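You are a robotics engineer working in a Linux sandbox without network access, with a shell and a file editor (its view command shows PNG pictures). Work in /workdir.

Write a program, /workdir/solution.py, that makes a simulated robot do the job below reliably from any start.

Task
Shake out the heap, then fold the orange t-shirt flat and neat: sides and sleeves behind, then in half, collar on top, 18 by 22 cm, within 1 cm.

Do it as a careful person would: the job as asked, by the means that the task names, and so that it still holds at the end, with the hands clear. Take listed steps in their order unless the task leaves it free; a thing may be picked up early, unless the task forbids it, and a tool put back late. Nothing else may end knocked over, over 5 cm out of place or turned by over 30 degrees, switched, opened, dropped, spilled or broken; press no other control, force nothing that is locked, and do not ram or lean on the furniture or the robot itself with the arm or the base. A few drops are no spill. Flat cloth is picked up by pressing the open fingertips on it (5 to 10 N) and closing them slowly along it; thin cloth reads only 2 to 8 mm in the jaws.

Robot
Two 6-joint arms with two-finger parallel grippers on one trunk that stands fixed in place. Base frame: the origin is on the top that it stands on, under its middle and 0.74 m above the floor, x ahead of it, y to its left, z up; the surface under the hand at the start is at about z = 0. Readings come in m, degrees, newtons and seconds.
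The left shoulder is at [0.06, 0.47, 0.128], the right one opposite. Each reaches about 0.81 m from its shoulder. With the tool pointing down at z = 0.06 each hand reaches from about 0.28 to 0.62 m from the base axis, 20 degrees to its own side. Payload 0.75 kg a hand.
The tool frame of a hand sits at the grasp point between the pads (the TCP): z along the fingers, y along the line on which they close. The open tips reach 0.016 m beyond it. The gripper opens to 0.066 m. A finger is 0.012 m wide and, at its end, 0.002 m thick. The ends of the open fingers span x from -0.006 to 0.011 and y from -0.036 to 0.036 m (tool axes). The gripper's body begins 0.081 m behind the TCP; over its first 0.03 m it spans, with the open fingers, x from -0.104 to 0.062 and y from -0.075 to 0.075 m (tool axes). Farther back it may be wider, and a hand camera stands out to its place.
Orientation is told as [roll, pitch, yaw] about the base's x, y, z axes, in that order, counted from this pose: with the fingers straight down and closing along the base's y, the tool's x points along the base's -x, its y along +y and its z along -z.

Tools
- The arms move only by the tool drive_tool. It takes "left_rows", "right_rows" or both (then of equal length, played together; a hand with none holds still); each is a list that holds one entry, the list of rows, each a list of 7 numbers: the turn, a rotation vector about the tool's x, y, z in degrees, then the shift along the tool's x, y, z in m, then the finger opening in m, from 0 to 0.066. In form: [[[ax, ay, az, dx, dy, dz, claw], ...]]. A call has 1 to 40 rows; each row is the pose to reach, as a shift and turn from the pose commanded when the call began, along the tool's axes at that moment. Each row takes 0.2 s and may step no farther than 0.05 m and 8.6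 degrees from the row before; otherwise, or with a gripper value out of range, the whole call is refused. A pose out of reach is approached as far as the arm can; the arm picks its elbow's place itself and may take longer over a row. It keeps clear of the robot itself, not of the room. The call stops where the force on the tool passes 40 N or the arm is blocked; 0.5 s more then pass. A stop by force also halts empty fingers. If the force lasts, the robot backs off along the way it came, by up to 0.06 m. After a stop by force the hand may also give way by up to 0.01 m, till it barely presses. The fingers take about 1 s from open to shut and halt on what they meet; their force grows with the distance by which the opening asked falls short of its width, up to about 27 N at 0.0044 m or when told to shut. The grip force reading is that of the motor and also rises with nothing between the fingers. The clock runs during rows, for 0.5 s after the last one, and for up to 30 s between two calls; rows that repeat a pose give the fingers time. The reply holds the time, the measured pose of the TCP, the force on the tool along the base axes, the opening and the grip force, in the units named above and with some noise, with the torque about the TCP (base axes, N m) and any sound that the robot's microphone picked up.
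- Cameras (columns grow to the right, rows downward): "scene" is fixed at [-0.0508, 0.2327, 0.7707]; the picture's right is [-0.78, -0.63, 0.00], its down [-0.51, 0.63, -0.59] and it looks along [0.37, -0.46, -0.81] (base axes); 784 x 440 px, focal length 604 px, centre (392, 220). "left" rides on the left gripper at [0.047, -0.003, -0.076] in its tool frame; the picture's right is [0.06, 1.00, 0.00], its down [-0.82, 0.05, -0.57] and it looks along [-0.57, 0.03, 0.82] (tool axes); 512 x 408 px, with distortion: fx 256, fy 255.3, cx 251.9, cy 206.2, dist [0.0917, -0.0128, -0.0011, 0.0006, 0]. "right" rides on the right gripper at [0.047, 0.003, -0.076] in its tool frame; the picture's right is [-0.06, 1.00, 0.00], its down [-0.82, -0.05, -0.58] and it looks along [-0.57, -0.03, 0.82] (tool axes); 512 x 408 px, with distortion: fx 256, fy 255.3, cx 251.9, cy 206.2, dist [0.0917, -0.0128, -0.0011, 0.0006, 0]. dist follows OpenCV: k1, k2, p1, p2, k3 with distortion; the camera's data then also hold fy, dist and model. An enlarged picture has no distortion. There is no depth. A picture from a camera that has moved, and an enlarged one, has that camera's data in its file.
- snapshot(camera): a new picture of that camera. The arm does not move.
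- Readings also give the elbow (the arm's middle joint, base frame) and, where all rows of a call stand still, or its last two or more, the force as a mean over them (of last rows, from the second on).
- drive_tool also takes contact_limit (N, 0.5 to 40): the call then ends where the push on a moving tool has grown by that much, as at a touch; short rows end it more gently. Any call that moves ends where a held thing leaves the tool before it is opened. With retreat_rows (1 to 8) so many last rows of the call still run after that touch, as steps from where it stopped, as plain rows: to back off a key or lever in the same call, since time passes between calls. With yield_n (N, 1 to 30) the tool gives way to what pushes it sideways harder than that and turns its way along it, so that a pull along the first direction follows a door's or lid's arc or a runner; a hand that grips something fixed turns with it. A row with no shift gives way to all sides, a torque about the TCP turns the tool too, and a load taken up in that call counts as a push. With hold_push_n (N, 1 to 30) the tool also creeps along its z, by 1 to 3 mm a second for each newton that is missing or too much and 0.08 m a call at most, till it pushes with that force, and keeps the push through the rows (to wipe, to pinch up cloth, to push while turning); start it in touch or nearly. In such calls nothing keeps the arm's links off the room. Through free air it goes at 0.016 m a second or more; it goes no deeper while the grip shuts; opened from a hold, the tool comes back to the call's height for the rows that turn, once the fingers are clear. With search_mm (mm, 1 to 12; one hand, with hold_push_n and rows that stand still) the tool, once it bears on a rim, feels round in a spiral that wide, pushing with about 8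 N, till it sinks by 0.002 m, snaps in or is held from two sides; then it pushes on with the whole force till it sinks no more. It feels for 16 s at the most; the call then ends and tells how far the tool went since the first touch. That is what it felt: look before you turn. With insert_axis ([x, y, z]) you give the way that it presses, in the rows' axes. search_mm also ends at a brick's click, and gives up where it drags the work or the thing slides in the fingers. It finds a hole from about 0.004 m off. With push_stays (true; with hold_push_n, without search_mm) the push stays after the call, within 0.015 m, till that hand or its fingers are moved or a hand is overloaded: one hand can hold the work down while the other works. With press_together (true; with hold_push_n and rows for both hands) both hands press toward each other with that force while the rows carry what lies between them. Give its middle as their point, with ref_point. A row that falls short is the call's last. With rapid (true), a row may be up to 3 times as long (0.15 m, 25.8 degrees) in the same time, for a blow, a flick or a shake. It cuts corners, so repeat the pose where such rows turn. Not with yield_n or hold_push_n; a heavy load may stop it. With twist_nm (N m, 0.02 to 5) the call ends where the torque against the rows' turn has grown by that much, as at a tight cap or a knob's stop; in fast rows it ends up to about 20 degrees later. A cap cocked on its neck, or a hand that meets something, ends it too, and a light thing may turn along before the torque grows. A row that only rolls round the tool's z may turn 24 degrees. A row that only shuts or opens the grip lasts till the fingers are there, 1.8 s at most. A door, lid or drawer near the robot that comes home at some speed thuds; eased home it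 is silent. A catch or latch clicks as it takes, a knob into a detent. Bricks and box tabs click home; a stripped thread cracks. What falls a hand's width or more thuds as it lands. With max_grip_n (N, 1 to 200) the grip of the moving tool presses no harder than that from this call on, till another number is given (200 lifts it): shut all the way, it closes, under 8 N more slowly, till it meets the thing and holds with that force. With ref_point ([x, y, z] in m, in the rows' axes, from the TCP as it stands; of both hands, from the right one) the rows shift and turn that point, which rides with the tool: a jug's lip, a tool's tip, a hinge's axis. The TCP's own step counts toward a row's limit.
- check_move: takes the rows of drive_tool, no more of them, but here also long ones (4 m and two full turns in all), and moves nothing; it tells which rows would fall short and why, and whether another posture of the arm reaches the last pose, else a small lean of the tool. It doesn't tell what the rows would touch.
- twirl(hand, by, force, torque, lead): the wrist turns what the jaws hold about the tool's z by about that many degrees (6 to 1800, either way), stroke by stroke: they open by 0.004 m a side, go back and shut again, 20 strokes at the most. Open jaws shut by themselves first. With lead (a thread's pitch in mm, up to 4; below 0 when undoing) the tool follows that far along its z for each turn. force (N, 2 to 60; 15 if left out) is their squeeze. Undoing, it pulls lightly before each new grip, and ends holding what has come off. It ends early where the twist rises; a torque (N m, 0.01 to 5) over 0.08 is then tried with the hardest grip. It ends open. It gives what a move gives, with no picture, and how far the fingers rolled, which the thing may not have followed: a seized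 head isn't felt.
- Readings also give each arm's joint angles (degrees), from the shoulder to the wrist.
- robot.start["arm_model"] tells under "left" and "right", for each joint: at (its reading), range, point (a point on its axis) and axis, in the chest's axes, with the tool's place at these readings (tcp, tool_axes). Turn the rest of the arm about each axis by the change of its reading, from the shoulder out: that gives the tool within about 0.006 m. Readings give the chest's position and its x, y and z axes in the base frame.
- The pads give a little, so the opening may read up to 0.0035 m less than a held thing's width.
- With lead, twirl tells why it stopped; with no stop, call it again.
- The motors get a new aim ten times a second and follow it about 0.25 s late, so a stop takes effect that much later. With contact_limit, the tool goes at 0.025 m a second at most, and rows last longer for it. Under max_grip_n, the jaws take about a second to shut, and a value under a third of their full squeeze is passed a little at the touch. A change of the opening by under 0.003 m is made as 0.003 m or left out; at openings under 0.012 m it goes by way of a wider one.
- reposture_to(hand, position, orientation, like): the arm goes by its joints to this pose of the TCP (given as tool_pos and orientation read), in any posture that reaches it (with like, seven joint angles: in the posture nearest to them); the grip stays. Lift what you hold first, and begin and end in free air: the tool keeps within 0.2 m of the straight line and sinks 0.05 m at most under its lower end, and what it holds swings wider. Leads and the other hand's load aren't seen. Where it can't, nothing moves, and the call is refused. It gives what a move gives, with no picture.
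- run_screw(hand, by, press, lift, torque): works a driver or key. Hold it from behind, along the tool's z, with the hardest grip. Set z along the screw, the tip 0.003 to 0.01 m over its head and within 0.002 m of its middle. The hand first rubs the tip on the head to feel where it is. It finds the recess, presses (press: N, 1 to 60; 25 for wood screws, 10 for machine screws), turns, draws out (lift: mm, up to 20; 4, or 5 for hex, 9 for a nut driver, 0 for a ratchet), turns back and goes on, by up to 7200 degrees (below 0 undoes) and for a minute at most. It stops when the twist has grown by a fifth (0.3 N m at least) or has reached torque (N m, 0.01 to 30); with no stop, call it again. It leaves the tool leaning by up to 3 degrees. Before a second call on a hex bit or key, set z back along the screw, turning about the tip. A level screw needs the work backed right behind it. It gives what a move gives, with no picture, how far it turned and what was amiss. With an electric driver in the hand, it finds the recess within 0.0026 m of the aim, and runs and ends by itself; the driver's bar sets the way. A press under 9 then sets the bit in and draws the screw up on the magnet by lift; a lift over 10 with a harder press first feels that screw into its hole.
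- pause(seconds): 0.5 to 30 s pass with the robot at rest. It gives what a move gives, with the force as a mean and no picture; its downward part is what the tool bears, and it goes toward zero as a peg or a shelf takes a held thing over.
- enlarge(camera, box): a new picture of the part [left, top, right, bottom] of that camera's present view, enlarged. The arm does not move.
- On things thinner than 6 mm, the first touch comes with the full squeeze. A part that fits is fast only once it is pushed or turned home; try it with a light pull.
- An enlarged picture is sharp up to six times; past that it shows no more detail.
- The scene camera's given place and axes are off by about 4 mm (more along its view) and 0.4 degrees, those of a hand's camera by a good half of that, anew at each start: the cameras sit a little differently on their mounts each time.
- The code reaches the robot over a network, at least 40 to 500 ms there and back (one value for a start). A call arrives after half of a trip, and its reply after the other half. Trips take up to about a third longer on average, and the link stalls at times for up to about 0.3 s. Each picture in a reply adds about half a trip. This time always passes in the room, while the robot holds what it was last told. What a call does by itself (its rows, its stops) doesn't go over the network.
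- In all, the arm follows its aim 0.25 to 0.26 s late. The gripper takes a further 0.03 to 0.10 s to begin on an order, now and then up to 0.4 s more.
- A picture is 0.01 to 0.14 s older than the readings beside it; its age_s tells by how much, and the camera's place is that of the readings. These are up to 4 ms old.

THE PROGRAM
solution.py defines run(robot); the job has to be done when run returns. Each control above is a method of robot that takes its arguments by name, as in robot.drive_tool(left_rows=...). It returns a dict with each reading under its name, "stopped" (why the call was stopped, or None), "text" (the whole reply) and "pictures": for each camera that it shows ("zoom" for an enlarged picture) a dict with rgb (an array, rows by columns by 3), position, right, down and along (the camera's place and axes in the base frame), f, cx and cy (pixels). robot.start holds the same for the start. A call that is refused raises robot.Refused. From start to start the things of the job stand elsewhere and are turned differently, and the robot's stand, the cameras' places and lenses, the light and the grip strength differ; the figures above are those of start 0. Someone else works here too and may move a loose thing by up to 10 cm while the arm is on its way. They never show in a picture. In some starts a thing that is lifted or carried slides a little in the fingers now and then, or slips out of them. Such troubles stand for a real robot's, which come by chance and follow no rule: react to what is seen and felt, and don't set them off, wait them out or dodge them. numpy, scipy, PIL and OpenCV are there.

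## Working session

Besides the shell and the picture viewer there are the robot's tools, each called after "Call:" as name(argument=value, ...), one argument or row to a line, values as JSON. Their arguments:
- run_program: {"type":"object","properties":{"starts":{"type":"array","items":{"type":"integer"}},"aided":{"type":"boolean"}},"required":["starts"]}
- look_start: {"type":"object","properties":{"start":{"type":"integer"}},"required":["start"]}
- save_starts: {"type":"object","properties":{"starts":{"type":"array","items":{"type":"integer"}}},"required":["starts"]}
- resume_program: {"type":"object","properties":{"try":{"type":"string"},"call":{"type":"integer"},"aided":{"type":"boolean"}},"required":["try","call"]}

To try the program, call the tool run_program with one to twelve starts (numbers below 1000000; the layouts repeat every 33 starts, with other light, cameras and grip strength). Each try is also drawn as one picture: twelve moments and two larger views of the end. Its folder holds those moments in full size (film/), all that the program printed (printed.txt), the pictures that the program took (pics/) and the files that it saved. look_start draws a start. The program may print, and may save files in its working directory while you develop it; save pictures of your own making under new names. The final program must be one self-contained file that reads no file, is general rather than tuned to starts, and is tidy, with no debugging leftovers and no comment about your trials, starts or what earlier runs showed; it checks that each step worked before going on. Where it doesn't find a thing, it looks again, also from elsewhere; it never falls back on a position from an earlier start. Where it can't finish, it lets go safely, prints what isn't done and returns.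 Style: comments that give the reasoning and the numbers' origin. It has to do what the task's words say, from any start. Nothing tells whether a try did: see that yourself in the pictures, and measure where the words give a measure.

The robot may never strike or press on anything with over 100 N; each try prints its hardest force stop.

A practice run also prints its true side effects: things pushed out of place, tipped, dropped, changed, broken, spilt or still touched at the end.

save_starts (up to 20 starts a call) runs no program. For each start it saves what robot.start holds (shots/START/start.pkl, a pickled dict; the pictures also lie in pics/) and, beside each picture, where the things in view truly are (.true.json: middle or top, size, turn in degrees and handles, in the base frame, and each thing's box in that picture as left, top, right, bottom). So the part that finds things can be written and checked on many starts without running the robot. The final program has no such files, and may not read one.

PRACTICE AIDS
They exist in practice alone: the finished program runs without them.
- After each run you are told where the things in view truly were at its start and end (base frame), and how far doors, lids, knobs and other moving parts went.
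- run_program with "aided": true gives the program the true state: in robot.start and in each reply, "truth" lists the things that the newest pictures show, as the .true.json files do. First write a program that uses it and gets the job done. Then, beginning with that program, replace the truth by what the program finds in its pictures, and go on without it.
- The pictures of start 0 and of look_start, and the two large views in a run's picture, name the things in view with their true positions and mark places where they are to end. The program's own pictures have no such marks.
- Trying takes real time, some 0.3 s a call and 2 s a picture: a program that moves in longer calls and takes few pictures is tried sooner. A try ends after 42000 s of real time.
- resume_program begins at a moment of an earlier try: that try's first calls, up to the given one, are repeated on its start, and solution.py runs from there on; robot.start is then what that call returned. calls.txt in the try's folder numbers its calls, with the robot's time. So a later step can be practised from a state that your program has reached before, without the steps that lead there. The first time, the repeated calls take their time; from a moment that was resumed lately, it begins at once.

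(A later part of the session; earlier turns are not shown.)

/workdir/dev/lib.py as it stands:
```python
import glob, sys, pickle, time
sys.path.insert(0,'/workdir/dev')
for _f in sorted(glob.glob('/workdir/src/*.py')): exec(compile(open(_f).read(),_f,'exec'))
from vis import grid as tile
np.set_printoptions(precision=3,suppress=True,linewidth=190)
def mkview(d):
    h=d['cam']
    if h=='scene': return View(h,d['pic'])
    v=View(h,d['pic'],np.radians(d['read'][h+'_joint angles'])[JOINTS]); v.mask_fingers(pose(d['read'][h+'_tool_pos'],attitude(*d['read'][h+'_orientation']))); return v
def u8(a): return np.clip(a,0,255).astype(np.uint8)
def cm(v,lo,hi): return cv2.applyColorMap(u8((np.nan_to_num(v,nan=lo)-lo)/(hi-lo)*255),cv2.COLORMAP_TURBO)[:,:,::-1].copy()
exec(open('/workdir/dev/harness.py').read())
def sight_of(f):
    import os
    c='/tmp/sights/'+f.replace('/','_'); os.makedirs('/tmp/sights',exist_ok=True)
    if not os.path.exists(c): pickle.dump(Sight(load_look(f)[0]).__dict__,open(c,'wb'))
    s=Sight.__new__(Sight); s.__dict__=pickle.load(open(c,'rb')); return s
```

```bash
cd /workdir; cat src/a_kin.py src/b_cal.py; cat dev/harness.py
```

```text
import copy

import cv2
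import numpy as np
from scipy import ndimage, optimize

SIDES = ("left", "right")
SIGN = {"left": 1.0, "right": -1.0}       # the side of the base's y axis that an arm stands on
JOINTS = [0, 1, 3, 4, 5, 6]               # the third of the seven listed joints is a dummy
TIP = 0.016                               # the fingertips reach this far beyond the TCP
WIDE = 0.066                              # the fingers' full opening
UP = np.array([0.0, 0.0, 1.0])


class Unfinished(Exception):
    """The job cannot be taken further; the text says what is missing."""


# ---------------------------------------------------------------- geometry

def unit(v):
    v = np.asarray(v, float)
    return v / max(np.linalg.norm(v), 1e-12)


def rotation(vector):
    return cv2.Rodrigues(np.asarray(vector, float))[0]


def rotation_vector(R):
    return cv2.Rodrigues(np.ascontiguousarray(R))[0].ravel()


def pose(position, R):
    T = np.eye(4)
    T[:3, :3], T[:3, 3] = R, position
    return T


def attitude(roll, pitch, yaw):
    """Tool axes for an orientation as the robot tells it, in degrees."""
    a, b, c = np.radians([roll, pitch, yaw])
    return rotation([0, 0, c]) @ rotation([0, b, 0]) @ rotation([a, 0, 0]) @ np.diag([-1.0, 1.0, -1.0])


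def gap(A, B):
    """Distance (m) and angle (degrees) between two poses."""
    turn = rotation_vector(A[:3, :3].T @ B[:3, :3])
    return np.linalg.norm(A[:3, 3] - B[:3, 3]), np.degrees(np.linalg.norm(turn))


def between(A, B, share):
    """A pose on the way from A to B, with the fingertips on a straight line."""
    R = A[:3, :3] @ rotation(share * rotation_vector(A[:3, :3].T @ B[:3, :3]))
    return pose(tips(A) + share * (tips(B) - tips(A)) - TIP * R[:, 2], R)


def tips(T):
    return T[:3, 3] + TIP * T[:3, 2]


def shifted(T, by):
    return pose(T[:3, 3] + by, T[:3, :3])


def body(T):
    """The corners of the gripper's body at that pose, by its stated extents."""
    corners = [(x, y, z) for x in (-0.104, 0.062) for y in (-0.075, 0.075) for z in (-0.081, -0.111)]
    return np.array(corners) @ T[:3, :3].T + T[:3, 3]


class Arm:
    """One arm's kinematics from robot.start. Joint angles are in radians.

    `offset` is what the true joint angles have beyond the readings; Calibration finds it.
    """

    def __init__(self, start, side):
        model, chest = start["arm_model"][side], np.array(start["chest position"])
        self.rest = np.radians(model["at"])[JOINTS]
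        self.points = np.array(model["point"])[JOINTS] + chest
        self.axes = np.array([unit(a) for a in np.array(model["axis"])[JOINTS]])
        u, _, vt = np.linalg.svd(np.array(model["tool_axes"]).T)
        self.tool = pose(np.array(model["tcp"]) + chest, u @ vt)
        self.shoulder = self.points[1]
        self.offset = np.zeros(6)
        # Keep 3 degrees off the joints' ends, and the elbow at 28 degrees or more:
        # it is straight at 11, where a small step of the tool needs a large one of the joints.
        self.low, self.high = np.radians(np.array(model["range"])[JOINTS] + [3.0, -3.0]).T
        self.low[2] = np.radians(28.0)

    def chain(self, q):
        """The tool's pose, and each joint's point and axis."""
        T, points, axes = np.eye(4), np.empty((6, 3)), np.empty((6, 3))
        for j in range(6):
            points[j] = T[:3, :3] @ self.points[j] + T[:3, 3]
            axes[j] = T[:3, :3] @ self.axes[j]
            R = rotation(self.axes[j] * (q[j] - self.rest[j]))
            T = T @ pose(self.points[j] - R @ self.points[j], R)
        return T @ self.tool, points, axes

    def read_pose(self, q):
        return self.chain(q)[0]

    def true_pose(self, q):
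        return self.chain(q + self.offset)[0]

    def solve(self, goal, q, true=True):
        """Joint readings near q that put the fingertips where goal has them, or None.

        Where a joint is at its end the tool leans instead, by choice about the line on which the
        jaws close, as that keeps both tips level, but not till its body comes near the table.
        """
        offset, q = self.offset if true else 0.0, np.clip(q, self.low, self.high)
        W = goal[:3, :3] @ np.diag([0.02, 0.005, 0.02]) @ goal[:3, :3].T
        for _ in range(30):
            T, points, axes = self.chain(q + offset)
            error = np.r_[tips(goal) - tips(T), W @ rotation_vector(goal[:3, :3] @ T[:3, :3].T)]
            J = np.vstack([np.cross(axes, tips(T) - points).T, W @ axes.T])
            step = np.linalg.solve(J.T @ J + 1e-6 * np.eye(6), J.T @ error)
            bounds = np.maximum(self.low - q, -0.25), np.minimum(self.high - q, 0.25)
            if (step < bounds[0]).any() or (step > bounds[1]).any():
                step = optimize.lsq_linear(1e3 * J, 1e3 * error, bounds, method="bvls").x
            if np.abs(step).max() < 3e-4:
                break
            q = q + step
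        return q if np.linalg.norm(error[:3]) < 0.002 and body(T)[:, 2].min() > 0.015 else None

    def reach(self, goal, true=True):
        """Joint readings for goal in the usual posture (elbow up, wrist bent down), or None."""
        out = goal[:2, 3] - self.shoulder[:2]
        handed = -np.sign(self.axes[0][2])            # 1 where the waist turns clockwise
        waist = -handed * np.arctan2(out[1], out[0])
        yaw = np.arctan2(-goal[0, 1], goal[1, 1])
        roll = (waist + handed * yaw + np.pi) % (2 * np.pi) - np.pi
        return self.solve(goal, np.clip([waist, 0.2, 1.4, 0.0, 1.3, roll], self.low, self.high), true)


# ---------------------------------------------------------------- pictures

class Grid:
    """A map of the table top: rows run along -x, columns along -y."""

    def __init__(self, cell, x=(0.03, 0.63), y=(-0.42, 0.42)):
        self.cell, self.corner = cell, np.array([x[1], y[1]])
        self.shape = (round((x[1] - x[0]) / cell), round((y[1] - y[0]) / cell))
        self.xy = self.place(np.moveaxis(np.indices(self.shape), 0, -1))

    def place(self, index):
        return self.corner - self.cell * np.asarray(index, float)

    def index(self, xy):
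        return (self.corner - np.asarray(xy, float)) / self.cell

    def at(self, image, xy):
        index = np.moveaxis(self.index(xy), -1, 0)
        return ndimage.map_coordinates(image.astype(np.float32), index.reshape(2, -1), order=1).reshape(index.shape[1:])


def disc(radius):
    size = 2 * max(1, round(radius)) + 1
    return cv2.getStructuringElement(cv2.MORPH_ELLIPSE, (size, size))


def blur(image, sigma, weight=None):
    if weight is None:
        return cv2.GaussianBlur(image.astype(np.float32), (0, 0), sigma)
    return blur(image * weight, sigma) / (blur(weight, sigma) + 1e-6)


class View:
    """One picture, with its camera's place as read and as calibrated."""

    def __init__(self, camera, picture, q=None):
        self.camera, self.q = camera, q
        self.rgb = np.ascontiguousarray(picture["rgb"], np.uint8)
        self.focal = np.array([picture["f"], picture.get("fy", picture["f"])])
        self.centre = np.array([picture["cx"], picture["cy"]])
        self.dist = np.array(picture["dist"] if picture.get("dist") is not None else np.zeros(5), float)
        u, _, vt = np.linalg.svd(np.array([picture[k] for k in ("right", "down", "along")]).T)
        self.read = pose(picture["position"], u @ vt)
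        self.true = self.read.copy()
        self.own = np.zeros(6)                  # this view's small turn and shift beyond the arm's offsets
        self.clear = np.ones(self.rgb.shape[:2], np.uint8)

    def mask_fingers(self, tool, opening=WIDE):
        """Each open finger covers a wedge from its tip down to a corner of the picture."""
        for side in (-1, 1):
            tip = self.pixel(tool[:3, :3] @ [0.008, side * (opening / 2 - 0.004), TIP + 0.003] + tool[:3, 3], self.read)
            wedge = np.array([[0, -8], [300, 12], [300, 400], [105, 400], [-3, 30]]) * [side, 1] + tip
            cv2.fillPoly(self.clear, [np.round(wedge).astype(np.int32)], 0)

    def pixel(self, points, T=None):
        T = self.true if T is None else T
        local = (np.asarray(points, np.float32) - T[:3, 3].astype(np.float32)) @ T[:3, :3].astype(np.float32)
        depth = np.maximum(local[..., 2], 1e-3)
        x, y = np.clip(local[..., 0] / depth, -1.5, 1.5), np.clip(local[..., 1] / depth, -1.5, 1.5)
        k1, k2, p1, p2, k3 = self.dist.astype(np.float32)
        r2 = x * x + y * y
        bend = 1 + r2 * (k1 + r2 * (k2 + r2 * k3))
        bent = np.stack([x * bend + 2 * p1 * x * y + p2 * (r2 + 2 * x * x),
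                         y * bend + p1 * (r2 + 2 * y * y) + 2 * p2 * x * y], -1)
        return (self.centre - 0.5 + self.focal * bent).astype(np.float32)

    def rays(self, points):
        """Directions, in the camera's axes, in which it sees these points."""
        return (points - self.true[:3, 3]) @ self.true[:3, :3]

    def on_table(self, grid, height=0.0):
        """The picture laid on the map at that height (one or one a cell), and where it is usable."""
        uv = self.pixel(np.dstack([grid.xy, np.broadcast_to(height, grid.shape)]))
        rgb = cv2.remap(self.rgb, uv, None, cv2.INTER_LINEAR, borderMode=cv2.BORDER_REPLICATE)
        return rgb.astype(np.float32), cv2.remap(self.clear, uv, None, cv2.INTER_NEAREST) > 0


def redness(rgb):
    """log(red / blue): about 0.7 on the wood, 1.2 on the shirt and 0 on the robot."""
    return np.log((rgb[..., 0] + 3) / (rgb[..., 2] + 3))


def texture(rgb, usable, cell):
    """Detail between 1.5 and 6 mm (weave, grain, crumbs, seams) at an even contrast."""
    robot = (blur(redness(rgb), 1.0) < 0.25) & (rgb[..., 1] < 215)
    robot = cv2.morphologyEx(robot.astype(np.uint8), cv2.MORPH_OPEN, disc(0.004 / cell))
    weight = cv2.erode((usable & (robot == 0)).astype(np.uint8), disc(0.005 / cell)).astype(np.float32)
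    light = np.log(rgb[..., 1] + 10)
    fine = max(0.0013, 0.8 * cell) / cell
    detail = blur(light, fine, weight) - blur(light, 4 * fine, weight)
    return weight * detail / np.sqrt(blur(detail ** 2, 5 * fine, weight) + 0.004 ** 2), weight


def orange_blob(view, grid):
    """The largest patch that is clearly redder than the wood round it, or None."""
    rgb, usable = view.on_table(grid)
    red = blur(redness(rgb), 1.0)
    usable = usable & (red > 0.1)
    if usable.sum() * grid.cell ** 2 < 0.05:
        return None
    terms = np.dstack([np.ones(grid.shape), grid.xy, blur(np.log(rgb[..., 1] + 10), 0.03 / grid.cell, usable)])
    wood = usable
    for _ in range(4):
        over = red - terms @ np.linalg.lstsq(terms[wood], red[wood], rcond=None)[0]
        wood = usable & (over < 0.1) & (over > -0.2)
    blob = cv2.morphologyEx((usable & (over > 0.25)).astype(np.uint8), cv2.MORPH_OPEN, disc(1))
    labels, count = ndimage.label(cv2.morphologyEx(blob, cv2.MORPH_CLOSE, disc(0.02 / grid.cell)))
    if count == 0:
        return None
    blob = ndimage.binary_fill_holes(labels == 1 + np.argmax(np.bincount(labels.ravel())[1:]))
    return blob if blob.sum() * grid.cell ** 2 > 0.004 else None


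# ---------------------------------------------------------------- calibration

class Calibration:
    """Finds the joints' offsets and the cameras' seats from pictures of the same table.

    The readings put a hand's camera up to 6 degrees wrong, or 5 cm on the table. A constant offset
    in each joint explains nearly all of it, and all views must agree on where the wood's grain lies.
    Unknowns: for each hand 6 offsets and its camera's turn and shift; then the scene camera's.
    """

    FIRST = {"left": 0, "right": 12, "scene": 24}
    OWN = np.r_[np.radians([0.15] * 3), [0.0005] * 3]       # play that differs from view to view

    def __init__(self, arms):
        self.arms = arms
        # The spreads are the robot's stated errors. The joints that lift the arm can be off by
        # little, or the fingertips would be centimetres off rather than millimetres.
        hand = np.r_[np.radians([2.5, 1.0, 1.0, 5.0, 2.0, 3.0]), np.radians([0.2] * 3), [0.0016] * 3]
        scene = np.r_[np.radians([0.35] * 3), [0.004, 0.004, 0.008]]
        self.mean = np.zeros(30)
        self.information = np.diag(np.r_[hand, hand, scene] ** -2.0)

    def place(self, view, x=None):
        """Sets the view's true pose; returns how it turns and shifts with each unknown."""
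        x = self.mean if x is None else x
        first, T, slope = self.FIRST[view.camera], view.read, np.zeros((6, 30))
        if view.camera != "scene":
            arm = self.arms[view.camera]
            tool, points, axes = arm.chain(view.q + x[first:first + 6])
            T = tool @ np.linalg.inv(arm.read_pose(view.q)) @ T
            slope[:, first:first + 6] = np.vstack([axes.T, np.cross(axes, T[:3, 3] - points).T])
            first += 6
        slope[:3, first:first + 3] = slope[3:, first + 3:first + 6] = T[:3, :3]
        T = T @ pose(x[first + 3:first + 6], rotation(x[first:first + 3]))
        view.true = pose(T[:3, 3] + view.own[3:], rotation(view.own[:3]) @ T[:3, :3])
        return slope

    def adjust(self, views, matches, x):
        """Least squares, robust to wrong matches. Returns the unknowns and their information.

        A match is (view a, view b, rays in a, rays in b, height, its doubt, covariance on the map).
        """
        size = 30 + 6 * len(views)
        prior = np.zeros((size, size))
        prior[:30, :30] = self.information
        prior[30:, 30:] = np.diag(np.tile(self.OWN, len(views)) ** -2.0)
        for width in (6.0, 3.0, 2.0, 1.5, 1.5):
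            slopes = np.zeros((len(views), 6, size))
            for k, view in enumerate(views):
                slopes[k, :, :30] = self.place(view, x)
                slopes[k, :, 30 + 6 * k:36 + 6 * k] = np.eye(6)
            H = prior.copy()
            g = prior @ np.concatenate([x - self.mean] + [view.own for view in views])
            for a, b, rays_a, rays_b, height, doubt, covariance in matches:
                (spot_a, lean_a, J_a), (spot_b, lean_b, J_b) = (
                    self.footprint(views[a], rays_a, height), self.footprint(views[b], rays_b, height))
                parallax = (lean_a - lean_b) * doubt[:, None]
                W = np.linalg.inv(covariance + parallax[:, :, None] * parallax[:, None, :])
                miss, J = spot_a - spot_b, np.concatenate([J_a, -J_b], 2)
                W /= (1 + np.einsum("ni,nij,nj->n", miss, W, miss) / width ** 2)[:, None, None]
                both, JW = np.vstack([slopes[a], slopes[b]]), np.einsum("nik,nij->njk", J, W)
                H += both.T @ np.einsum("njk,njl->kl", JW, J) @ both
                g += both.T @ np.einsum("njk,nj->k", JW, miss)
            step = -np.linalg.solve(H, g)
            x = x + step[:30]
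            for k, view in enumerate(views):
                view.own = view.own + step[30 + 6 * k:36 + 6 * k]
        for view in views:
            self.place(view, x)
        return x, np.linalg.inv(np.linalg.inv(H)[:30, :30])

    @staticmethod
    def footprint(view, rays, height):
        """Where rays meet a height, their lean, and how that spot moves with the camera."""
        rays = rays @ view.true[:3, :3].T
        arm = rays * ((height - view.true[2, 3]) / rays[:, 2])[:, None]
        lean = rays[:, :2] / rays[:, 2:]
        flatten = np.concatenate([np.broadcast_to(np.eye(2), (len(rays), 2, 2)), -lean[:, :, None]], 2)
        return view.true[:2, 3] + arm[:, :2], lean, np.concatenate([np.cross(arm[:, None], flatten), flatten], 2)

    def blob_matches(self, views):
        """The heap's middle as one rough point that all views share, about 4 cm up."""
        grid, rays = Grid(0.004, (-0.02, 0.62)), {}
        for k, view in enumerate(views):
            blob = orange_blob(view, grid)
            if blob is not None and view.on_table(grid)[1][ndimage.binary_dilation(blob, iterations=2)].mean() > 0.97:
                rays[k] = view.rays(np.r_[grid.xy[blob].mean(0), 0.0][None])
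        doubt = np.eye(2)[None] * 0.012 ** 2 * max(1, len(rays) / 2)
        return [(a, b, rays[a], rays[b], np.array([0.04]), np.array([0.01]), doubt) for a in rays for b in rays if a < b]

    def patch_matches(self, views, cell, search, cloth):
        """Matches patches of grain or weave between all pairs of views; cloth tells where that lies."""
        grid = Grid(cell, (0.04, 0.58))
        maps = [texture(*view.on_table(grid), cell) for view in views]
        half, span = 11, round(search / cell)
        full = [cv2.blur(weight, (2 * half + 1,) * 2) for _, weight in maps]
        rim = half + span
        spots = np.mgrid[rim:grid.shape[0] - rim:2 * half, rim:grid.shape[1] - rim:2 * half].reshape(2, -1).T
        matches = []
        for a in range(len(views)):
            for b in range(a + 1, len(views)):
                found = []
                for r, c in spots[(full[a][tuple(spots.T)] > 0.95) & (full[b][tuple(spots.T)] > 0.8)]:
                    score = cv2.matchTemplate(maps[b][0][r - rim:r + rim + 1, c - rim:c + rim + 1],
                                              maps[a][0][r - half:r + half + 1, c - half:c + half + 1],
                                              cv2.TM_CCORR_NORMED)
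                    peak = sharp_peak(score)
                    if peak is not None:
                        found.append((r, c, *(peak[0] - span), *peak[1].ravel()))
                if found:
                    found = np.array(found)
                    here, there = grid.place(found[:, :2]), grid.place(found[:, :2] + found[:, 2:4])
                    on_cloth = cloth(here) | cloth(there)
                    matches.append((a, b, views[a].rays(np.c_[here, np.zeros(len(here))]),
                                    views[b].rays(np.c_[there, np.zeros(len(here))]),
                                    np.where(on_cloth, 0.008, 0.0), np.where(on_cloth, 0.03, 0.0003),
                                    found[:, 4:].reshape(-1, 2, 2) * cell ** 2 * len(views) / 2))
        return matches

    def update(self, views, first):
        """Registers the views of one look and keeps what they tell. Returns the number of matches."""
        x = self.mean
        for view in views:
            self.place(view)
        rough = self.blob_matches(views) if first else []
        if rough:
            x, _ = self.adjust(views, rough, x)
        levels = [(0.003, 0.036), (0.003, 0.018), (0.002, 0.010)] if first else []
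        for cell, search in levels + [(0.0015, 0.006)]:
            grid = Grid(0.004)
            blobs = [blob for blob in (orange_blob(view, grid) for view in views) if blob is not None]
            near = cv2.dilate((sum(blobs, np.zeros(grid.shape)) >= 2).astype(np.uint8), disc(4))
            matches = self.patch_matches(views, cell, search, lambda xy: grid.at(near, xy) > 0.5)
            x, information = self.adjust(views, matches + (rough if search > 0.015 else []), x)
        self.mean, self.information = x, information
        for side, arm in self.arms.items():
            arm.offset = x[self.FIRST[side]:self.FIRST[side] + 6].copy()
        return sum(len(match[2]) for match in matches)


def sharp_peak(score):
    """The best match to a fraction of a cell, with its covariance; grain fixes one direction only."""
    r, c = np.unravel_index(np.argmax(score), score.shape)
    if not (0 < r < len(score) - 1 and 0 < c < score.shape[1] - 1 and 0.45 < score[r, c] < 0.999):
        return None
    s = score[r - 1:r + 2, c - 1:c + 2].astype(float)
    mixed = (s[0, 2] + s[2, 0] - s[0, 0] - s[2, 2]) / 4
    a, d = 2 * s[1, 1] - s[0, 1] - s[2, 1] + 0.002, 2 * s[1, 1] - s[1, 0] - s[1, 2] + 0.002
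    if a * d - mixed ** 2 < 1e-5:
        return None
    spread = np.array([[d, -mixed], [-mixed, a]]) / (a * d - mixed ** 2)
    shift = np.clip(spread @ [s[2, 1] - s[0, 1], s[1, 2] - s[1, 0]] / 2, -1, 1)
    return shift + [r, c], spread * 0.06 * (1.1 - s[1, 1]) + 0.02 * np.eye(2)
# development only: logging proxy, state for resuming, pictures
import os, re, time, pickle, warnings, traceback
warnings.simplefilter('ignore')
np.set_printoptions(precision=3,suppress=True,linewidth=220)
START=int(re.search(r'start(\d+)',os.getcwd()).group(1)) if re.search(r'start(\d+)',os.getcwd()) else -1
def log(*a):
    with open('log.txt','a') as f: print(*a,file=f)
class Proxy:
    def __init__(s,robot):
        s._r=robot; s.start=robot.start; s.Refused=robot.Refused; s.n=0; s.hands=None; s.eyes=None; s.truth=robot.start.get('truth'); s.T0=time.time(); s.arm_start=robot.start
    def __getattr__(s,name):
        f=getattr(s._r,name)
        def call(**kw):
            t0=time.time(); r=f(**kw); s.n+=1
            if r.get('truth'): s.truth=r['truth']
            if 'left_tool_pos' in r:
                h=s.hands; opts={k:v for k,v in kw.items() if not k.endswith('_rows')}
                n=max([len(v[0]) for k,v in kw.items() if k.endswith('_rows')]+[0])
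                log(f"#{s.n} {name} rows={n} {opts if name=='drive_tool' else ''} t={r['time']} real={time.time()-t0:.0f}/{time.time()-s.T0:.0f} stopped={r['stopped']}", *[l[:150] for l in r['text'].split('\n') if 'reach' in l or 'sound' in l][:2])
                if h is not None:
                    old=h.state; h.state=r
                    for side in SIDES:
                        if name!='drive_tool' or side+'_rows' in kw:
                            log(f"    {side[0]} tips {tips(h.where(side))*1000} off {((tips(h.where(side))-tips(h.aimed(side)))*1000).round(1)} F {r[side+'_force']} w {r[side+'_width']} {r[side+'_finger_force']} lag {np.degrees(h.aim[side]-h.joints(side)).round(1)}")
                    h.state=old
                    with open('moves.pkl','ab') as g: pickle.dump((s.n,kw,{k:v for k,v in r.items() if k!='pictures'},dict(h.aim)),g)
                    if s.eyes is not None:
                        os.makedirs('state',exist_ok=True); c=s.eyes.calibration
                        pickle.dump(dict(start={k:v for k,v in s.arm_start.items() if k!='pictures'},state={k:v for k,v in r.items() if k!='pictures'},aim=h.aim,opening=h.opening,mean=c.mean,information=c.information,calibrated=s.eyes.calibrated),open(f'state/{s.n}.pkl','wb'))
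            return r
        return call
def setup(robot,resume=None):
    P=Proxy(robot)
    if 'arm_model' not in robot.start:
        st=pickle.load(open(f'/workdir/runs/{resume[0]}/state/{resume[1]}.pkl','rb')); P.start=P.arm_start=st['start']; P.n=resume[1]
    hands=Hands(P); eyes=Eyes(hands); P.hands=hands; P.eyes=eyes
    if 'arm_model' not in robot.start:
        hands.state,hands.aim,hands.opening=st['state'],st['aim'],st['opening']
        c=eyes.calibration; c.mean,c.information,eyes.calibrated=st['mean'],st['information'],st['calibrated']
        for side,arm in hands.arms.items(): arm.offset=c.mean[c.FIRST[side]:c.FIRST[side]+6].copy()
    return P,hands,eyes
def fused(views,grid=None,height=None):
    grid=grid or MAP
    st=np.array([np.where(u[...,None],r*(150/np.median(v.rgb[::4,::4,1])),np.nan) for v in views for r,u in [v.on_table(grid,CLOTH if height is None else height)]])
    st[np.broadcast_to((redness(st)<0.12)[...,None]&(st[...,1:2]<150),st.shape)]=np.nan
    return np.clip(np.nan_to_num(np.nanmedian(st,0))*0.9,0,255).astype(np.uint8)
def keep(P,eyes,sight,tag,marks=()):
    name=f'look{P.n:03d}_{tag}'
    pickle.dump(dict(views=[dict(v.__dict__,rgb=cv2.imencode('.png',v.rgb)[1],clear=cv2.imencode('.png',v.clear)[1]) for v in eyes.views],truth=P.truth),open(name+'.pkl','wb'))
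    im=fused(eyes.views).copy()
    c,_=cv2.findContours(sight.mask.astype(np.uint8),cv2.RETR_EXTERNAL,cv2.CHAIN_APPROX_NONE)
    for k in c: im[k[::3,0,1],k[::3,0,0]]=(0,0,255)
    for x in (0.1,0.2,0.3,0.4,0.5):
        for y in (-0.3,-0.2,-0.1,0,0.1,0.2,0.3):
            r,cc=MAP.index((x,y)).round().astype(int); im[r,cc-1:cc+2]=im[r-1:r+2,cc]=(0,90,0)
    for m in marks: cv2.circle(im,tuple(MAP.index(m[:2]).round().astype(int)[::-1].tolist()),3,(0,255,0),1)
    if P.truth:
        t=P.truth[0]
        for m in list(t['own_corners'])+[t['neck']]: cv2.circle(im,tuple(MAP.index(m[:2]).round().astype(int)[::-1].tolist()),2,(255,0,255),-1)
        log('   truth',{k:t[k] for k in t if k not in('name','box')})
    cv2.putText(im,f"{START} {name} {'open' if P.truth and P.truth[0].get('lies_open') else ''}",(3,12),0,0.45,(0,0,0))
    cv2.imwrite(name+'.png',im[:,:,::-1]); log(f'   {name} area {sight.area:.4f} matches {eyes.matches} offsets',*[np.degrees(a.offset).round(1) for a in eyes.hands.arms.values()])
def load_look(path):
    d=pickle.load(open(path,'rb')); vs=[]
    for e in d['views']:
        v=View.__new__(View); v.__dict__=dict(e,rgb=cv2.imdecode(e['rgb'],-1),clear=cv2.imdecode(e['clear'],-1)); vs.append(v)
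    return vs,d['truth']
```

```bash
cd /workdir; ls dev; for s in 72 73 76 77 79 81 52 56; do grep -h "   truth" runs/045_start$s/log.txt | tail -1 | cut -c1-600; cat runs/045_start$s/printed.txt | tail -3; done; cat dev/wid.py; cat dev/crease.py
```

```text
ba0.py
ba1.py
ba2.py
base0.py
brief.sh
cls.py
corner.py
crease.py
crease2.py
dry.py
edges.py
flap.py
halfan.py
halfgrip.py
hall.py
harness.py
height.py
hemview.py
kin.py
legs.py
lib.py
midshift.py
midview.py
mk.sh
mont.py
movedtest.py
offs.py
opens.py
openview.py
queue.json
results.txt
scores.py
segall.py
segcmp.py
steps.py
strips.py
tops.py
views.py
vis.py
watch.py
wid.py
x1.py
x10.py
x11.py
x12.py
x13.py
x14.py
x15.py
x2.py
x3.py
x4.py
x5.py
x6.py
x7.py
x8.py
x9.py
zoom.py
   truth {'centre': [0.404, -0.002, 0.014], 'corners': [[0.318, -0.094, 0.013], [0.521, -0.08, 0.003], [0.509, 0.104, 0.011], [0.309, 0.082, 0.007]], 'top_z': 0.045, 'own_corners': [[0.514, 0.042, 0.013], [0.515, -0.034, 0.019], [0.371, 0.0, 0.008], [0.419, -0.068, 0.016]], 'lies_open': 0.26, 'neck': [0.493, 0.005, 0.013]}
The shirt is folded to 18.5 by 21.1 cm.
   truth {'centre': [0.402, 0.001, 0.016], 'corners': [[0.309, -0.082, 0.008], [0.53, -0.076, 0.002], [0.521, 0.088, 0.006], [0.317, 0.092, 0.01]], 'top_z': 0.048, 'own_corners': [[0.514, 0.028, 0.022], [0.52, -0.015, 0.015], [0.376, 0.018, 0.014], [0.41, -0.025, 0.021]], 'lies_open': 0.27, 'neck': [0.476, -0.011, 0.011]}
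The shirt is folded to 17.4 by 22.2 cm.
   truth {'centre': [0.399, 0.006, 0.014], 'corners': [[0.311, -0.093, 0.014], [0.538, -0.075, 0.012], [0.526, 0.104, 0.007], [0.31, 0.095, 0.021]], 'top_z': 0.042, 'own_corners': [[0.528, 0.052, 0.013], [0.531, -0.012, 0.017], [0.359, -0.005, 0.02], [0.4, -0.027, 0.024]], 'lies_open': 0.29, 'neck': [0.468, 0.004, 0.009]}
The shirt is folded to 18.5 by 22.8 cm.
   truth {'centre': [0.407, 0.006, 0.015], 'corners': [[0.323, -0.077, 0.016], [0.537, -0.072, 0.013], [0.528, 0.094, 0.007], [0.313, 0.088, 0.022]], 'top_z': 0.049, 'own_corners': [[0.523, 0.027, 0.01], [0.53, -0.004, 0.016], [0.389, 0.01, 0.005], [0.406, -0.027, 0.017]], 'lies_open': 0.26, 'neck': [0.476, -0.001, 0.019]}
The shirt is folded to 17.2 by 21.9 cm.
   truth {'centre': [0.397, -0.003, 0.016], 'corners': [[0.301, -0.079, 0.019], [0.527, -0.083, 0.013], [0.524, 0.08, 0.01], [0.31, 0.087, 0.01]], 'top_z': 0.048, 'own_corners': [[0.525, 0.025, 0.017], [0.518, -0.028, 0.019], [0.346, 0.007, 0.01], [0.383, -0.026, 0.029]], 'lies_open': 0.27, 'neck': [0.476, -0.008, 0.015]}
The shirt is folded to 17.4 by 22.5 cm.
   truth {'centre': [0.4, 0.002, 0.014], 'corners': [[0.315, -0.09, 0.008], [0.533, -0.073, 0.002], [0.52, 0.094, 0.012], [0.308, 0.088, 0.016]], 'top_z': 0.041, 'own_corners': [[0.519, 0.034, 0.013], [0.524, -0.013, 0.016], [0.37, 0.013, 0.011], [0.381, -0.031, 0.027]], 'lies_open': 0.28, 'neck': [0.477, -0.006, 0.011]}
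The shirt is folded to 18.4 by 22.2 cm.
   truth {'centre': [0.394, -0.01, 0.015], 'corners': [[0.302, -0.095, 0.005], [0.522, -0.088, 0.013], [0.514, 0.085, 0.01], [0.309, 0.08, 0.009]], 'top_z': 0.046, 'own_corners': [[0.512, 0.024, 0.011], [0.517, -0.028, 0.014], [0.34, 0.011, 0.013], [0.387, -0.032, 0.017]], 'lies_open': 0.27, 'neck': [0.473, -0.021, 0.014]}
The shirt is folded to 17.6 by 22.3 cm.
   truth {'centre': [0.394, -0.004, 0.013], 'corners': [[0.314, -0.099, 0.009], [0.525, -0.092, 0.002], [0.517, 0.093, 0.002], [0.299, 0.083, 0.017]], 'top_z': 0.043, 'own_corners': [[0.513, 0.029, 0.017], [0.523, -0.046, 0.014], [0.366, 0.032, 0.015], [0.382, -0.043, 0.017]], 'lies_open': 0.29, 'neck': [0.474, -0.006, 0.01]}
The shirt is folded to 18.7 by 22.0 cm.
import sys,re,glob,numpy as np
np.set_printoptions(linewidth=220,suppress=True,precision=2)
rows=[]
for run in sys.argv[1:]:
    R=[]
    for d in sorted(glob.glob(f'runs/{run}_start*')):
        txt=open(d+'/log.txt').read(); S={}
        for m in re.finditer(r'^STEP (\w+) half (\S+) len (\S+) .*size \[(.*?)\].*\nEDGES \[(.*?)\] \[(.*?)\] top \[(.*?)\]',txt,re.M):
            S[m[1]]=dict(half=float(m[2]),len=float(m[3]),size=np.array(m[4].split(),float)*1000,l=np.array(m[5].split(),float),r=np.array(m[6].split(),float),top=np.array(m[7].split(),float))
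        if not all(k in S for k in('fold_sidel','fold_sider','fold_half','end')): continue
        a,b,c,e=(S[k] for k in('fold_sidel','fold_sider','fold_half','end'))
        w0=(a['l']+a['r'])[1:5].mean(); w1=(b['l']+b['r'])[1:5].mean(); t1=b['l'][7:10].mean()+b['r'][1:5].mean(); W=c['l']+c['r']
        R.append([int(d.split('start')[1]),w0,w1,t1,W[1:5].mean(),W[5:7].mean(),W[7:10].mean(),e['size'][0],c['len']*1000,c['top'][[0,-1]].mean(),e['size'][1]])
    R=np.array(R); print(run,'start w0 w1 top1 | hem2 mid2 top2 | W | len top L'); print(R.round().astype(int) if len(sys.argv)<3 else '',R.mean(0),R.std(0,ddof=1)); rows.append(R-R.mean(0))
R=np.vstack(rows); print(np.corrcoef(R[:,1:].T)); print(R.std(0))
for y,xs in ((4,[2]),(6,[3]),(7,[2,3]),(7,[4,5,6]),(7,[5]),(10,[8]),(10,[9])):
    c,res,*_=np.linalg.lstsq(R[:,xs],R[:,y],rcond=None); print(y,xs,c,np.sqrt(res/len(R)))
import sys,os,re; os.environ['OPENBLAS_NUM_THREADS']='1'; sys.path.insert(0,'/workdir/dev')
from lib import *
cv2.setNumThreads(1)
def calls(txt):
    out=[]
    for m in re.finditer(r'^#(\d+) drive_tool rows=(\d+) (\{.*?\}).*\n +l tips \[(.*?)\] off \[(.*?)\] F \[(.*?)\] w (\S+) .*\n +r tips \[(.*?)\] off \[(.*?)\] F \[(.*?)\] w (\S+) ',txt,re.M):
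        f=lambda s:np.array(s.replace(',',' ').split(),float)
        out.append(dict(n=int(m[1]),rows=int(m[2]),grip='max_grip' in m[3],left=(f(m[4])/1000,f(m[5]),f(m[6]),float(m[7])),right=(f(m[8])/1000,f(m[9]),f(m[10]),float(m[11]))))
    return out
if __name__=='__main__':
  rows=[]
  for d in sorted(sum([glob.glob(f'runs/{r}_start*') for r in sys.argv[2:]],[]))[int(sys.argv[1])::2]:
    looks=sorted(glob.glob(d+'/look*.pkl')); C=calls(open(d+'/log.txt').read()); half=None
    for f,g in zip(looks,looks[1:]):
        if 'fold_side' not in f or f[-8:]==g[-8:]: continue
        side='left' if f.endswith('l.pkl') else 'right'; other=opposite(side); k=SIGN[side]; L=Layout(sight_of(f))
        if side=='left': half=L.half
        elif half is None: continue
        else: L.align(side,half)
        N=Layout(sight_of(g)); N.set_axes(L.origin,L.u); n0,n1=(int(re.search(r'look(\d+)',x)[1]) for x in (f,g)); c=[x for x in C if n0<x['n']<n1]
        i=max(j for j,x in enumerate(c) if x['grip']); j=next((j for j in range(i,len(c)) if c[j][side][3]>0.012),None)
        if j is None: continue
        r=dict(d=d[5:].replace('start',''),side=side)
        us=np.arange(0.01,0.40,0.01); r['e0'],r['e1'],r['o0'],r['o1']=L.edge(side,us),N.edge(side,us),L.edge(other,us),N.edge(other,us); r['cuff']=L.cuff(side)
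        for name,h in (('hem',side),('top',other)):
            r[name]=np.array([np.r_[L.uv(x[h][0][:2])*[1,k],x[h][0][2],x[h][2][2]/1000,x[h][3]] for x in (c[i-1],c[i],c[j-3],c[j-2],c[j-1],c[j],c[j+1])])
        rows.append(r)
  pickle.dump(rows,open(f'/tmp/crease{sys.argv[1]}.pkl','wb'))
```

```bash
cd /workdir; python3 dev/wid.py 023; python3 dev/wid.py 045; python3 dev/wid.py 021 022 023 045; diff /tmp/src_023/g_work.py src/g_work.py | grep -n -i -E "crease|STRIP|V\[" | head -40
```

```text
023 start w0 w1 top1 | hem2 mid2 top2 | W | len top L
[[ 37 312 236 235 162 159 158 168 425 414 212]
 [ 61 316 240 243 158 159 161 166 431 422 210]
 [ 62 319 242 238 165 161 156 173 435 416 212]
 [ 63 313 246 246 171 172 177 177 426 414 218]
 [ 64 314 242 239 161 160 160 167 430 410 213]
 [ 66 318 243 238 170 165 159 176 437 409 216]
 [ 67 316 237 237 160 160 158 167 438 412 215]
 [ 69 314 240 240 168 170 169 175 430 417 215]
 [ 70 314 243 243 162 164 161 167 434 421 206]
 [ 71 316 239 236 164 164 165 169 437 418 212]] [ 63.   315.18 240.85 239.63 164.22 163.4  162.47 170.5  432.3  415.25 212.9 ] [9.75 2.28 2.83 3.47 4.34 4.68 6.25 4.28 4.62 4.33 3.38]
[[ 1.    0.05 -0.26  0.06 -0.18 -0.38  0.19  0.79 -0.1   0.11]
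 [ 0.05  1.    0.76  0.53  0.6   0.49  0.53 -0.11 -0.05  0.15]
 [-0.26  0.76  1.    0.23  0.57  0.65  0.24 -0.35  0.33 -0.01]
 [ 0.06  0.53  0.23  1.    0.84  0.61  0.98 -0.15 -0.36  0.69]
 [-0.18  0.6   0.57  0.84  1.    0.89  0.8  -0.22 -0.04  0.51]
 [-0.38  0.49  0.65  0.61  0.89  1.    0.56 -0.42  0.09  0.47]
 [ 0.19  0.53  0.24  0.98  0.8   0.56  1.   -0.11 -0.32  0.7 ]
 [ 0.79 -0.11 -0.35 -0.15 -0.22 -0.42 -0.11  1.   -0.05 -0.13]
 [-0.1  -0.05  0.33 -0.36 -0.04  0.09 -0.32 -0.05  1.   -0.71]
 [ 0.11  0.15 -0.01  0.69  0.51  0.47  0.7  -0.13 -0.71  1.  ]]
[9.25 2.16 2.69 3.3  4.12 4.44 5.93 4.06 4.38 4.11 3.21]
4 [2] [0.82] [3.48]
6 [3] [1.17] [4.49]
7 [2, 3] [ 1.28 -0.5 ] [3.25]
7 [4, 5, 6] [ 1.02 -0.04 -0.03] [0.78]
7 [5] [0.73] [2.43]
10 [8] [-0.1] [3.18]
10 [9] [-0.56] [2.25]
045 start w0 w1 top1 | hem2 mid2 top2 | W | len top L
[[ 52 314 247 247 170 168 170 176 435 423 223]
 [ 56 310 240 240 182 174 175 187 433 421 220]
 [ 72 315 240 234 176 172 164 185 441 422 211]
 [ 73 312 242 248 164 172 179 174 430 422 222]
 [ 76 314 250 253 181 185 186 185 430 418 228]
 [ 77 315 246 255 158 160 168 172 426 416 219]
 [ 79 316 240 241 167 168 171 174 435 422 225]
 [ 81 314 247 243 175 171 172 184 437 416 222]] [ 70.75 313.81 244.03 245.39 171.59 171.12 173.17 179.62 433.38 419.94 221.25] [10.79  1.6   4.21  6.95  8.41  7.05  6.99  6.16  4.69  2.8   5.01]
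[[ 1.    0.24  0.08 -0.44 -0.34 -0.4  -0.43  0.19 -0.13  0.01]
 [ 0.24  1.    0.73  0.02  0.27  0.45 -0.   -0.39 -0.6   0.51]
 [ 0.08  0.73  1.   -0.43 -0.03  0.5  -0.48 -0.9  -0.47  0.56]
 [-0.44  0.02 -0.43  1.    0.8   0.35  0.94  0.45  0.03  0.07]
 [-0.34  0.27 -0.03  0.8   1.    0.76  0.69  0.1  -0.03  0.38]
 [-0.4   0.45  0.5   0.35  0.76  1.    0.19 -0.5  -0.23  0.75]
 [-0.43 -0.   -0.48  0.94  0.69  0.19  1.    0.48 -0.14 -0.18]
 [ 0.19 -0.39 -0.9   0.45  0.1  -0.5   0.48  1.    0.38 -0.45]
 [-0.13 -0.6  -0.47  0.03 -0.03 -0.23 -0.14  0.38  1.   -0.22]
 [ 0.01  0.51  0.56  0.07  0.38  0.75 -0.18 -0.45 -0.22  1.  ]]
[10.1   1.49  3.94  6.5   7.87  6.6   6.54  5.76  4.39  2.62  4.68]
4 [2] [0.04] [7.87]
6 [3] [0.5] [5.67]
7 [2, 3] [ 1.07 -0.89] [4.16]
7 [4, 5, 6] [ 0.7   0.06 -0.17] [1.77]
7 [5] [0.6] [4.19]
10 [8] [-0.49] [4.17]
10 [9] [-0.39] [4.57]
021 start w0 w1 top1 | hem2 mid2 top2 | W | len top L
 [ 42.27 314.73 242.39 246.03 168.89 168.23 172.48 185.45 433.27 411.14 213.09] [ 3.9   1.76  7.32  5.52  4.51  4.26  5.5   7.15  7.04 24.22  6.83]
022 start w0 w1 top1 | hem2 mid2 top2 | W | len top L
 [ 54.6  315.18 236.93 236.65 156.43 160.4  164.57 167.6  435.3  416.95 225.3 ] [ 3.86  1.51  3.8   6.03  6.17  7.59 10.11  6.75  4.08  8.01  3.89]
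023 start w0 w1 top1 | hem2 mid2 top2 | W | len top L
 [ 63.   315.18 240.85 239.63 164.22 163.4  162.47 170.5  432.3  415.25 212.9 ] [9.75 2.28 2.83 3.47 4.34 4.68 6.25 4.28 4.62 4.33 3.38]
045 start w0 w1 top1 | hem2 mid2 top2 | W | len top L
 [ 70.75 313.81 244.03 245.39 171.59 171.12 173.17 179.62 433.38 419.94 221.25] [10.79  1.6   4.21  6.95  8.41  7.05  6.99  6.16  4.69  2.8   5.01]
[[ 1.    0.25  0.14 -0.11 -0.26 -0.29  0.01  0.25 -0.1   0.08]
 [ 0.25  1.    0.67  0.37  0.17  0.09  0.11 -0.22 -0.45 -0.15]
 [ 0.14  0.67  1.    0.18  0.18  0.41 -0.11 -0.41 -0.15 -0.07]
 [-0.11  0.37  0.18  1.    0.79  0.54  0.68  0.24  0.04 -0.04]
 [-0.26  0.17  0.18  0.79  1.    0.84  0.62  0.23  0.26  0.04]
 [-0.29  0.09  0.41  0.54  0.84  1.    0.38  0.03  0.33  0.08]
 [ 0.01  0.11 -0.11  0.68  0.62  0.38  1.    0.53  0.02  0.06]
 [ 0.25 -0.22 -0.41  0.24  0.23  0.03  0.53  1.    0.34  0.26]
 [-0.1  -0.45 -0.15  0.04  0.26  0.33  0.02  0.34  1.    0.19]
 [ 0.08 -0.15 -0.07 -0.04  0.04  0.08  0.06  0.26  0.19  1.  ]]
[ 7.09  1.72  4.7   5.26  5.57  5.65  7.01  5.89  5.04 13.08  4.75]
4 [2] [0.44] [5.18]
6 [3] [0.54] [6.41]
7 [2, 3] [ 0.43 -0.38] [5.66]
7 [4, 5, 6] [ 0.42  0.6  -0.27] [4.12]
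7 [5] [0.65] [4.61]
10 [8] [0.25] [4.58]
10 [9] [0.07] [4.67]
2:> STRIP = WIDTH - 0.007                     # the side folds flatten and spread under the upper half
4:< V = dict(hem_crease=0.091, top_crease=0.084, hem_c=0.015, cuff_c=0.022, hem_height=0.042, hem_land=0.024, drop=0.0,
133:>         Each hand takes its spot to the mirror image across the crease, but stops short by what the
134:>         crease's roll and the last stroke take up: 0.022 m at the hem, 0.027 m at the thicker sleeve.
136:>         other, k, crease = opposite(side), SIGN[side], STRIP / 2
138:>             # The second crease makes up for the first, but only in part, as a roll's rim is vague.
140:>             crease += 0.6 * np.clip(crease - np.median(shirt.edge(other, np.linspace(0.05, 0.35, 16))), -0.012, 0.012)
145:<         b = shirt.xy(u, k * (2 * V["hem_crease"] - v + V["hem_c"]))
149:<         paths = {side: swing(spot + slide, b, V["hem_height"], V["hem_land"], facing, [lean, lean])}
151:>         paths = {side: swing(spot + slide, shirt.xy(u, k * (2 * crease - v + 0.022)), 0.042, 0.024, facing, [lean, lean])}
156:<         a, b = shirt.xy(*spot * [1, k]), shirt.xy(u, k * (2 * V["top_crease"] - v + V["cuff_c"]))
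158:>         a, b = shirt.xy(*spot * [1, k]), shirt.xy(u, k * (2 * crease - v + 0.027))
160:<         paths[other] = swing(a + slides[other], b, 0.55 * (v - V["top_crease"]), 0.034 if second else 0.024, facing,
163:>         paths[other] = swing(a + slides[other], b, 0.55 * (v - crease), 0.034 if second else 0.024, facing,
165:<         strokes = {side: np.r_[way(0, -0.03), -V["drop"]], other: np.r_[-0.03 * facing, -V["drop"]]}
173:>         The jaws straddle the shoulders' seams near the strip's corners, so as to take all layers.
174:>         The cloth under the inner finger goes to its mirror image across the crease, short by the
183:<             k, inward, margin = SIGN[side], -SIGN[side] * strip.v, V["half_margin"] + self.bite()
185:>             k, inward, margin = SIGN[side], -SIGN[side] * strip.v, 0.016 + self.bite()
187:<             u = strip.top(v) - V["half_in"] - self.bite()
188:<             a, b = strip.xy(u, v), strip.xy(2 * LENGTH + V["half_c"] - (u - V["half_open"] / 2), k * (half - margin))
190:>             u = strip.top(v) - 0.012 - self.bite()
191:>             a, b = strip.xy(u, v), strip.xy(2 * LENGTH - (u - opening / 2) + 0.027, k * (half - margin))
193:<             paths[side] = swing(a, b, V["half_arc"], V["half_land"], inward, [28 * inward] * 2)
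194:<         return self.carry(goals, paths, V["half_open"], dict.fromkeys(SIDES, -V["half_slide"] * strip.u),
195:<                           dict.fromkeys(SIDES, np.r_[-0.02 * strip.u, -V["drop"]]))
198:>         return self.carry(goals, paths, opening, dict.fromkeys(SIDES, -0.007 * strip.u),
199:>                           dict.fromkeys(SIDES, np.r_[-0.02 * strip.u, DROP]))
```

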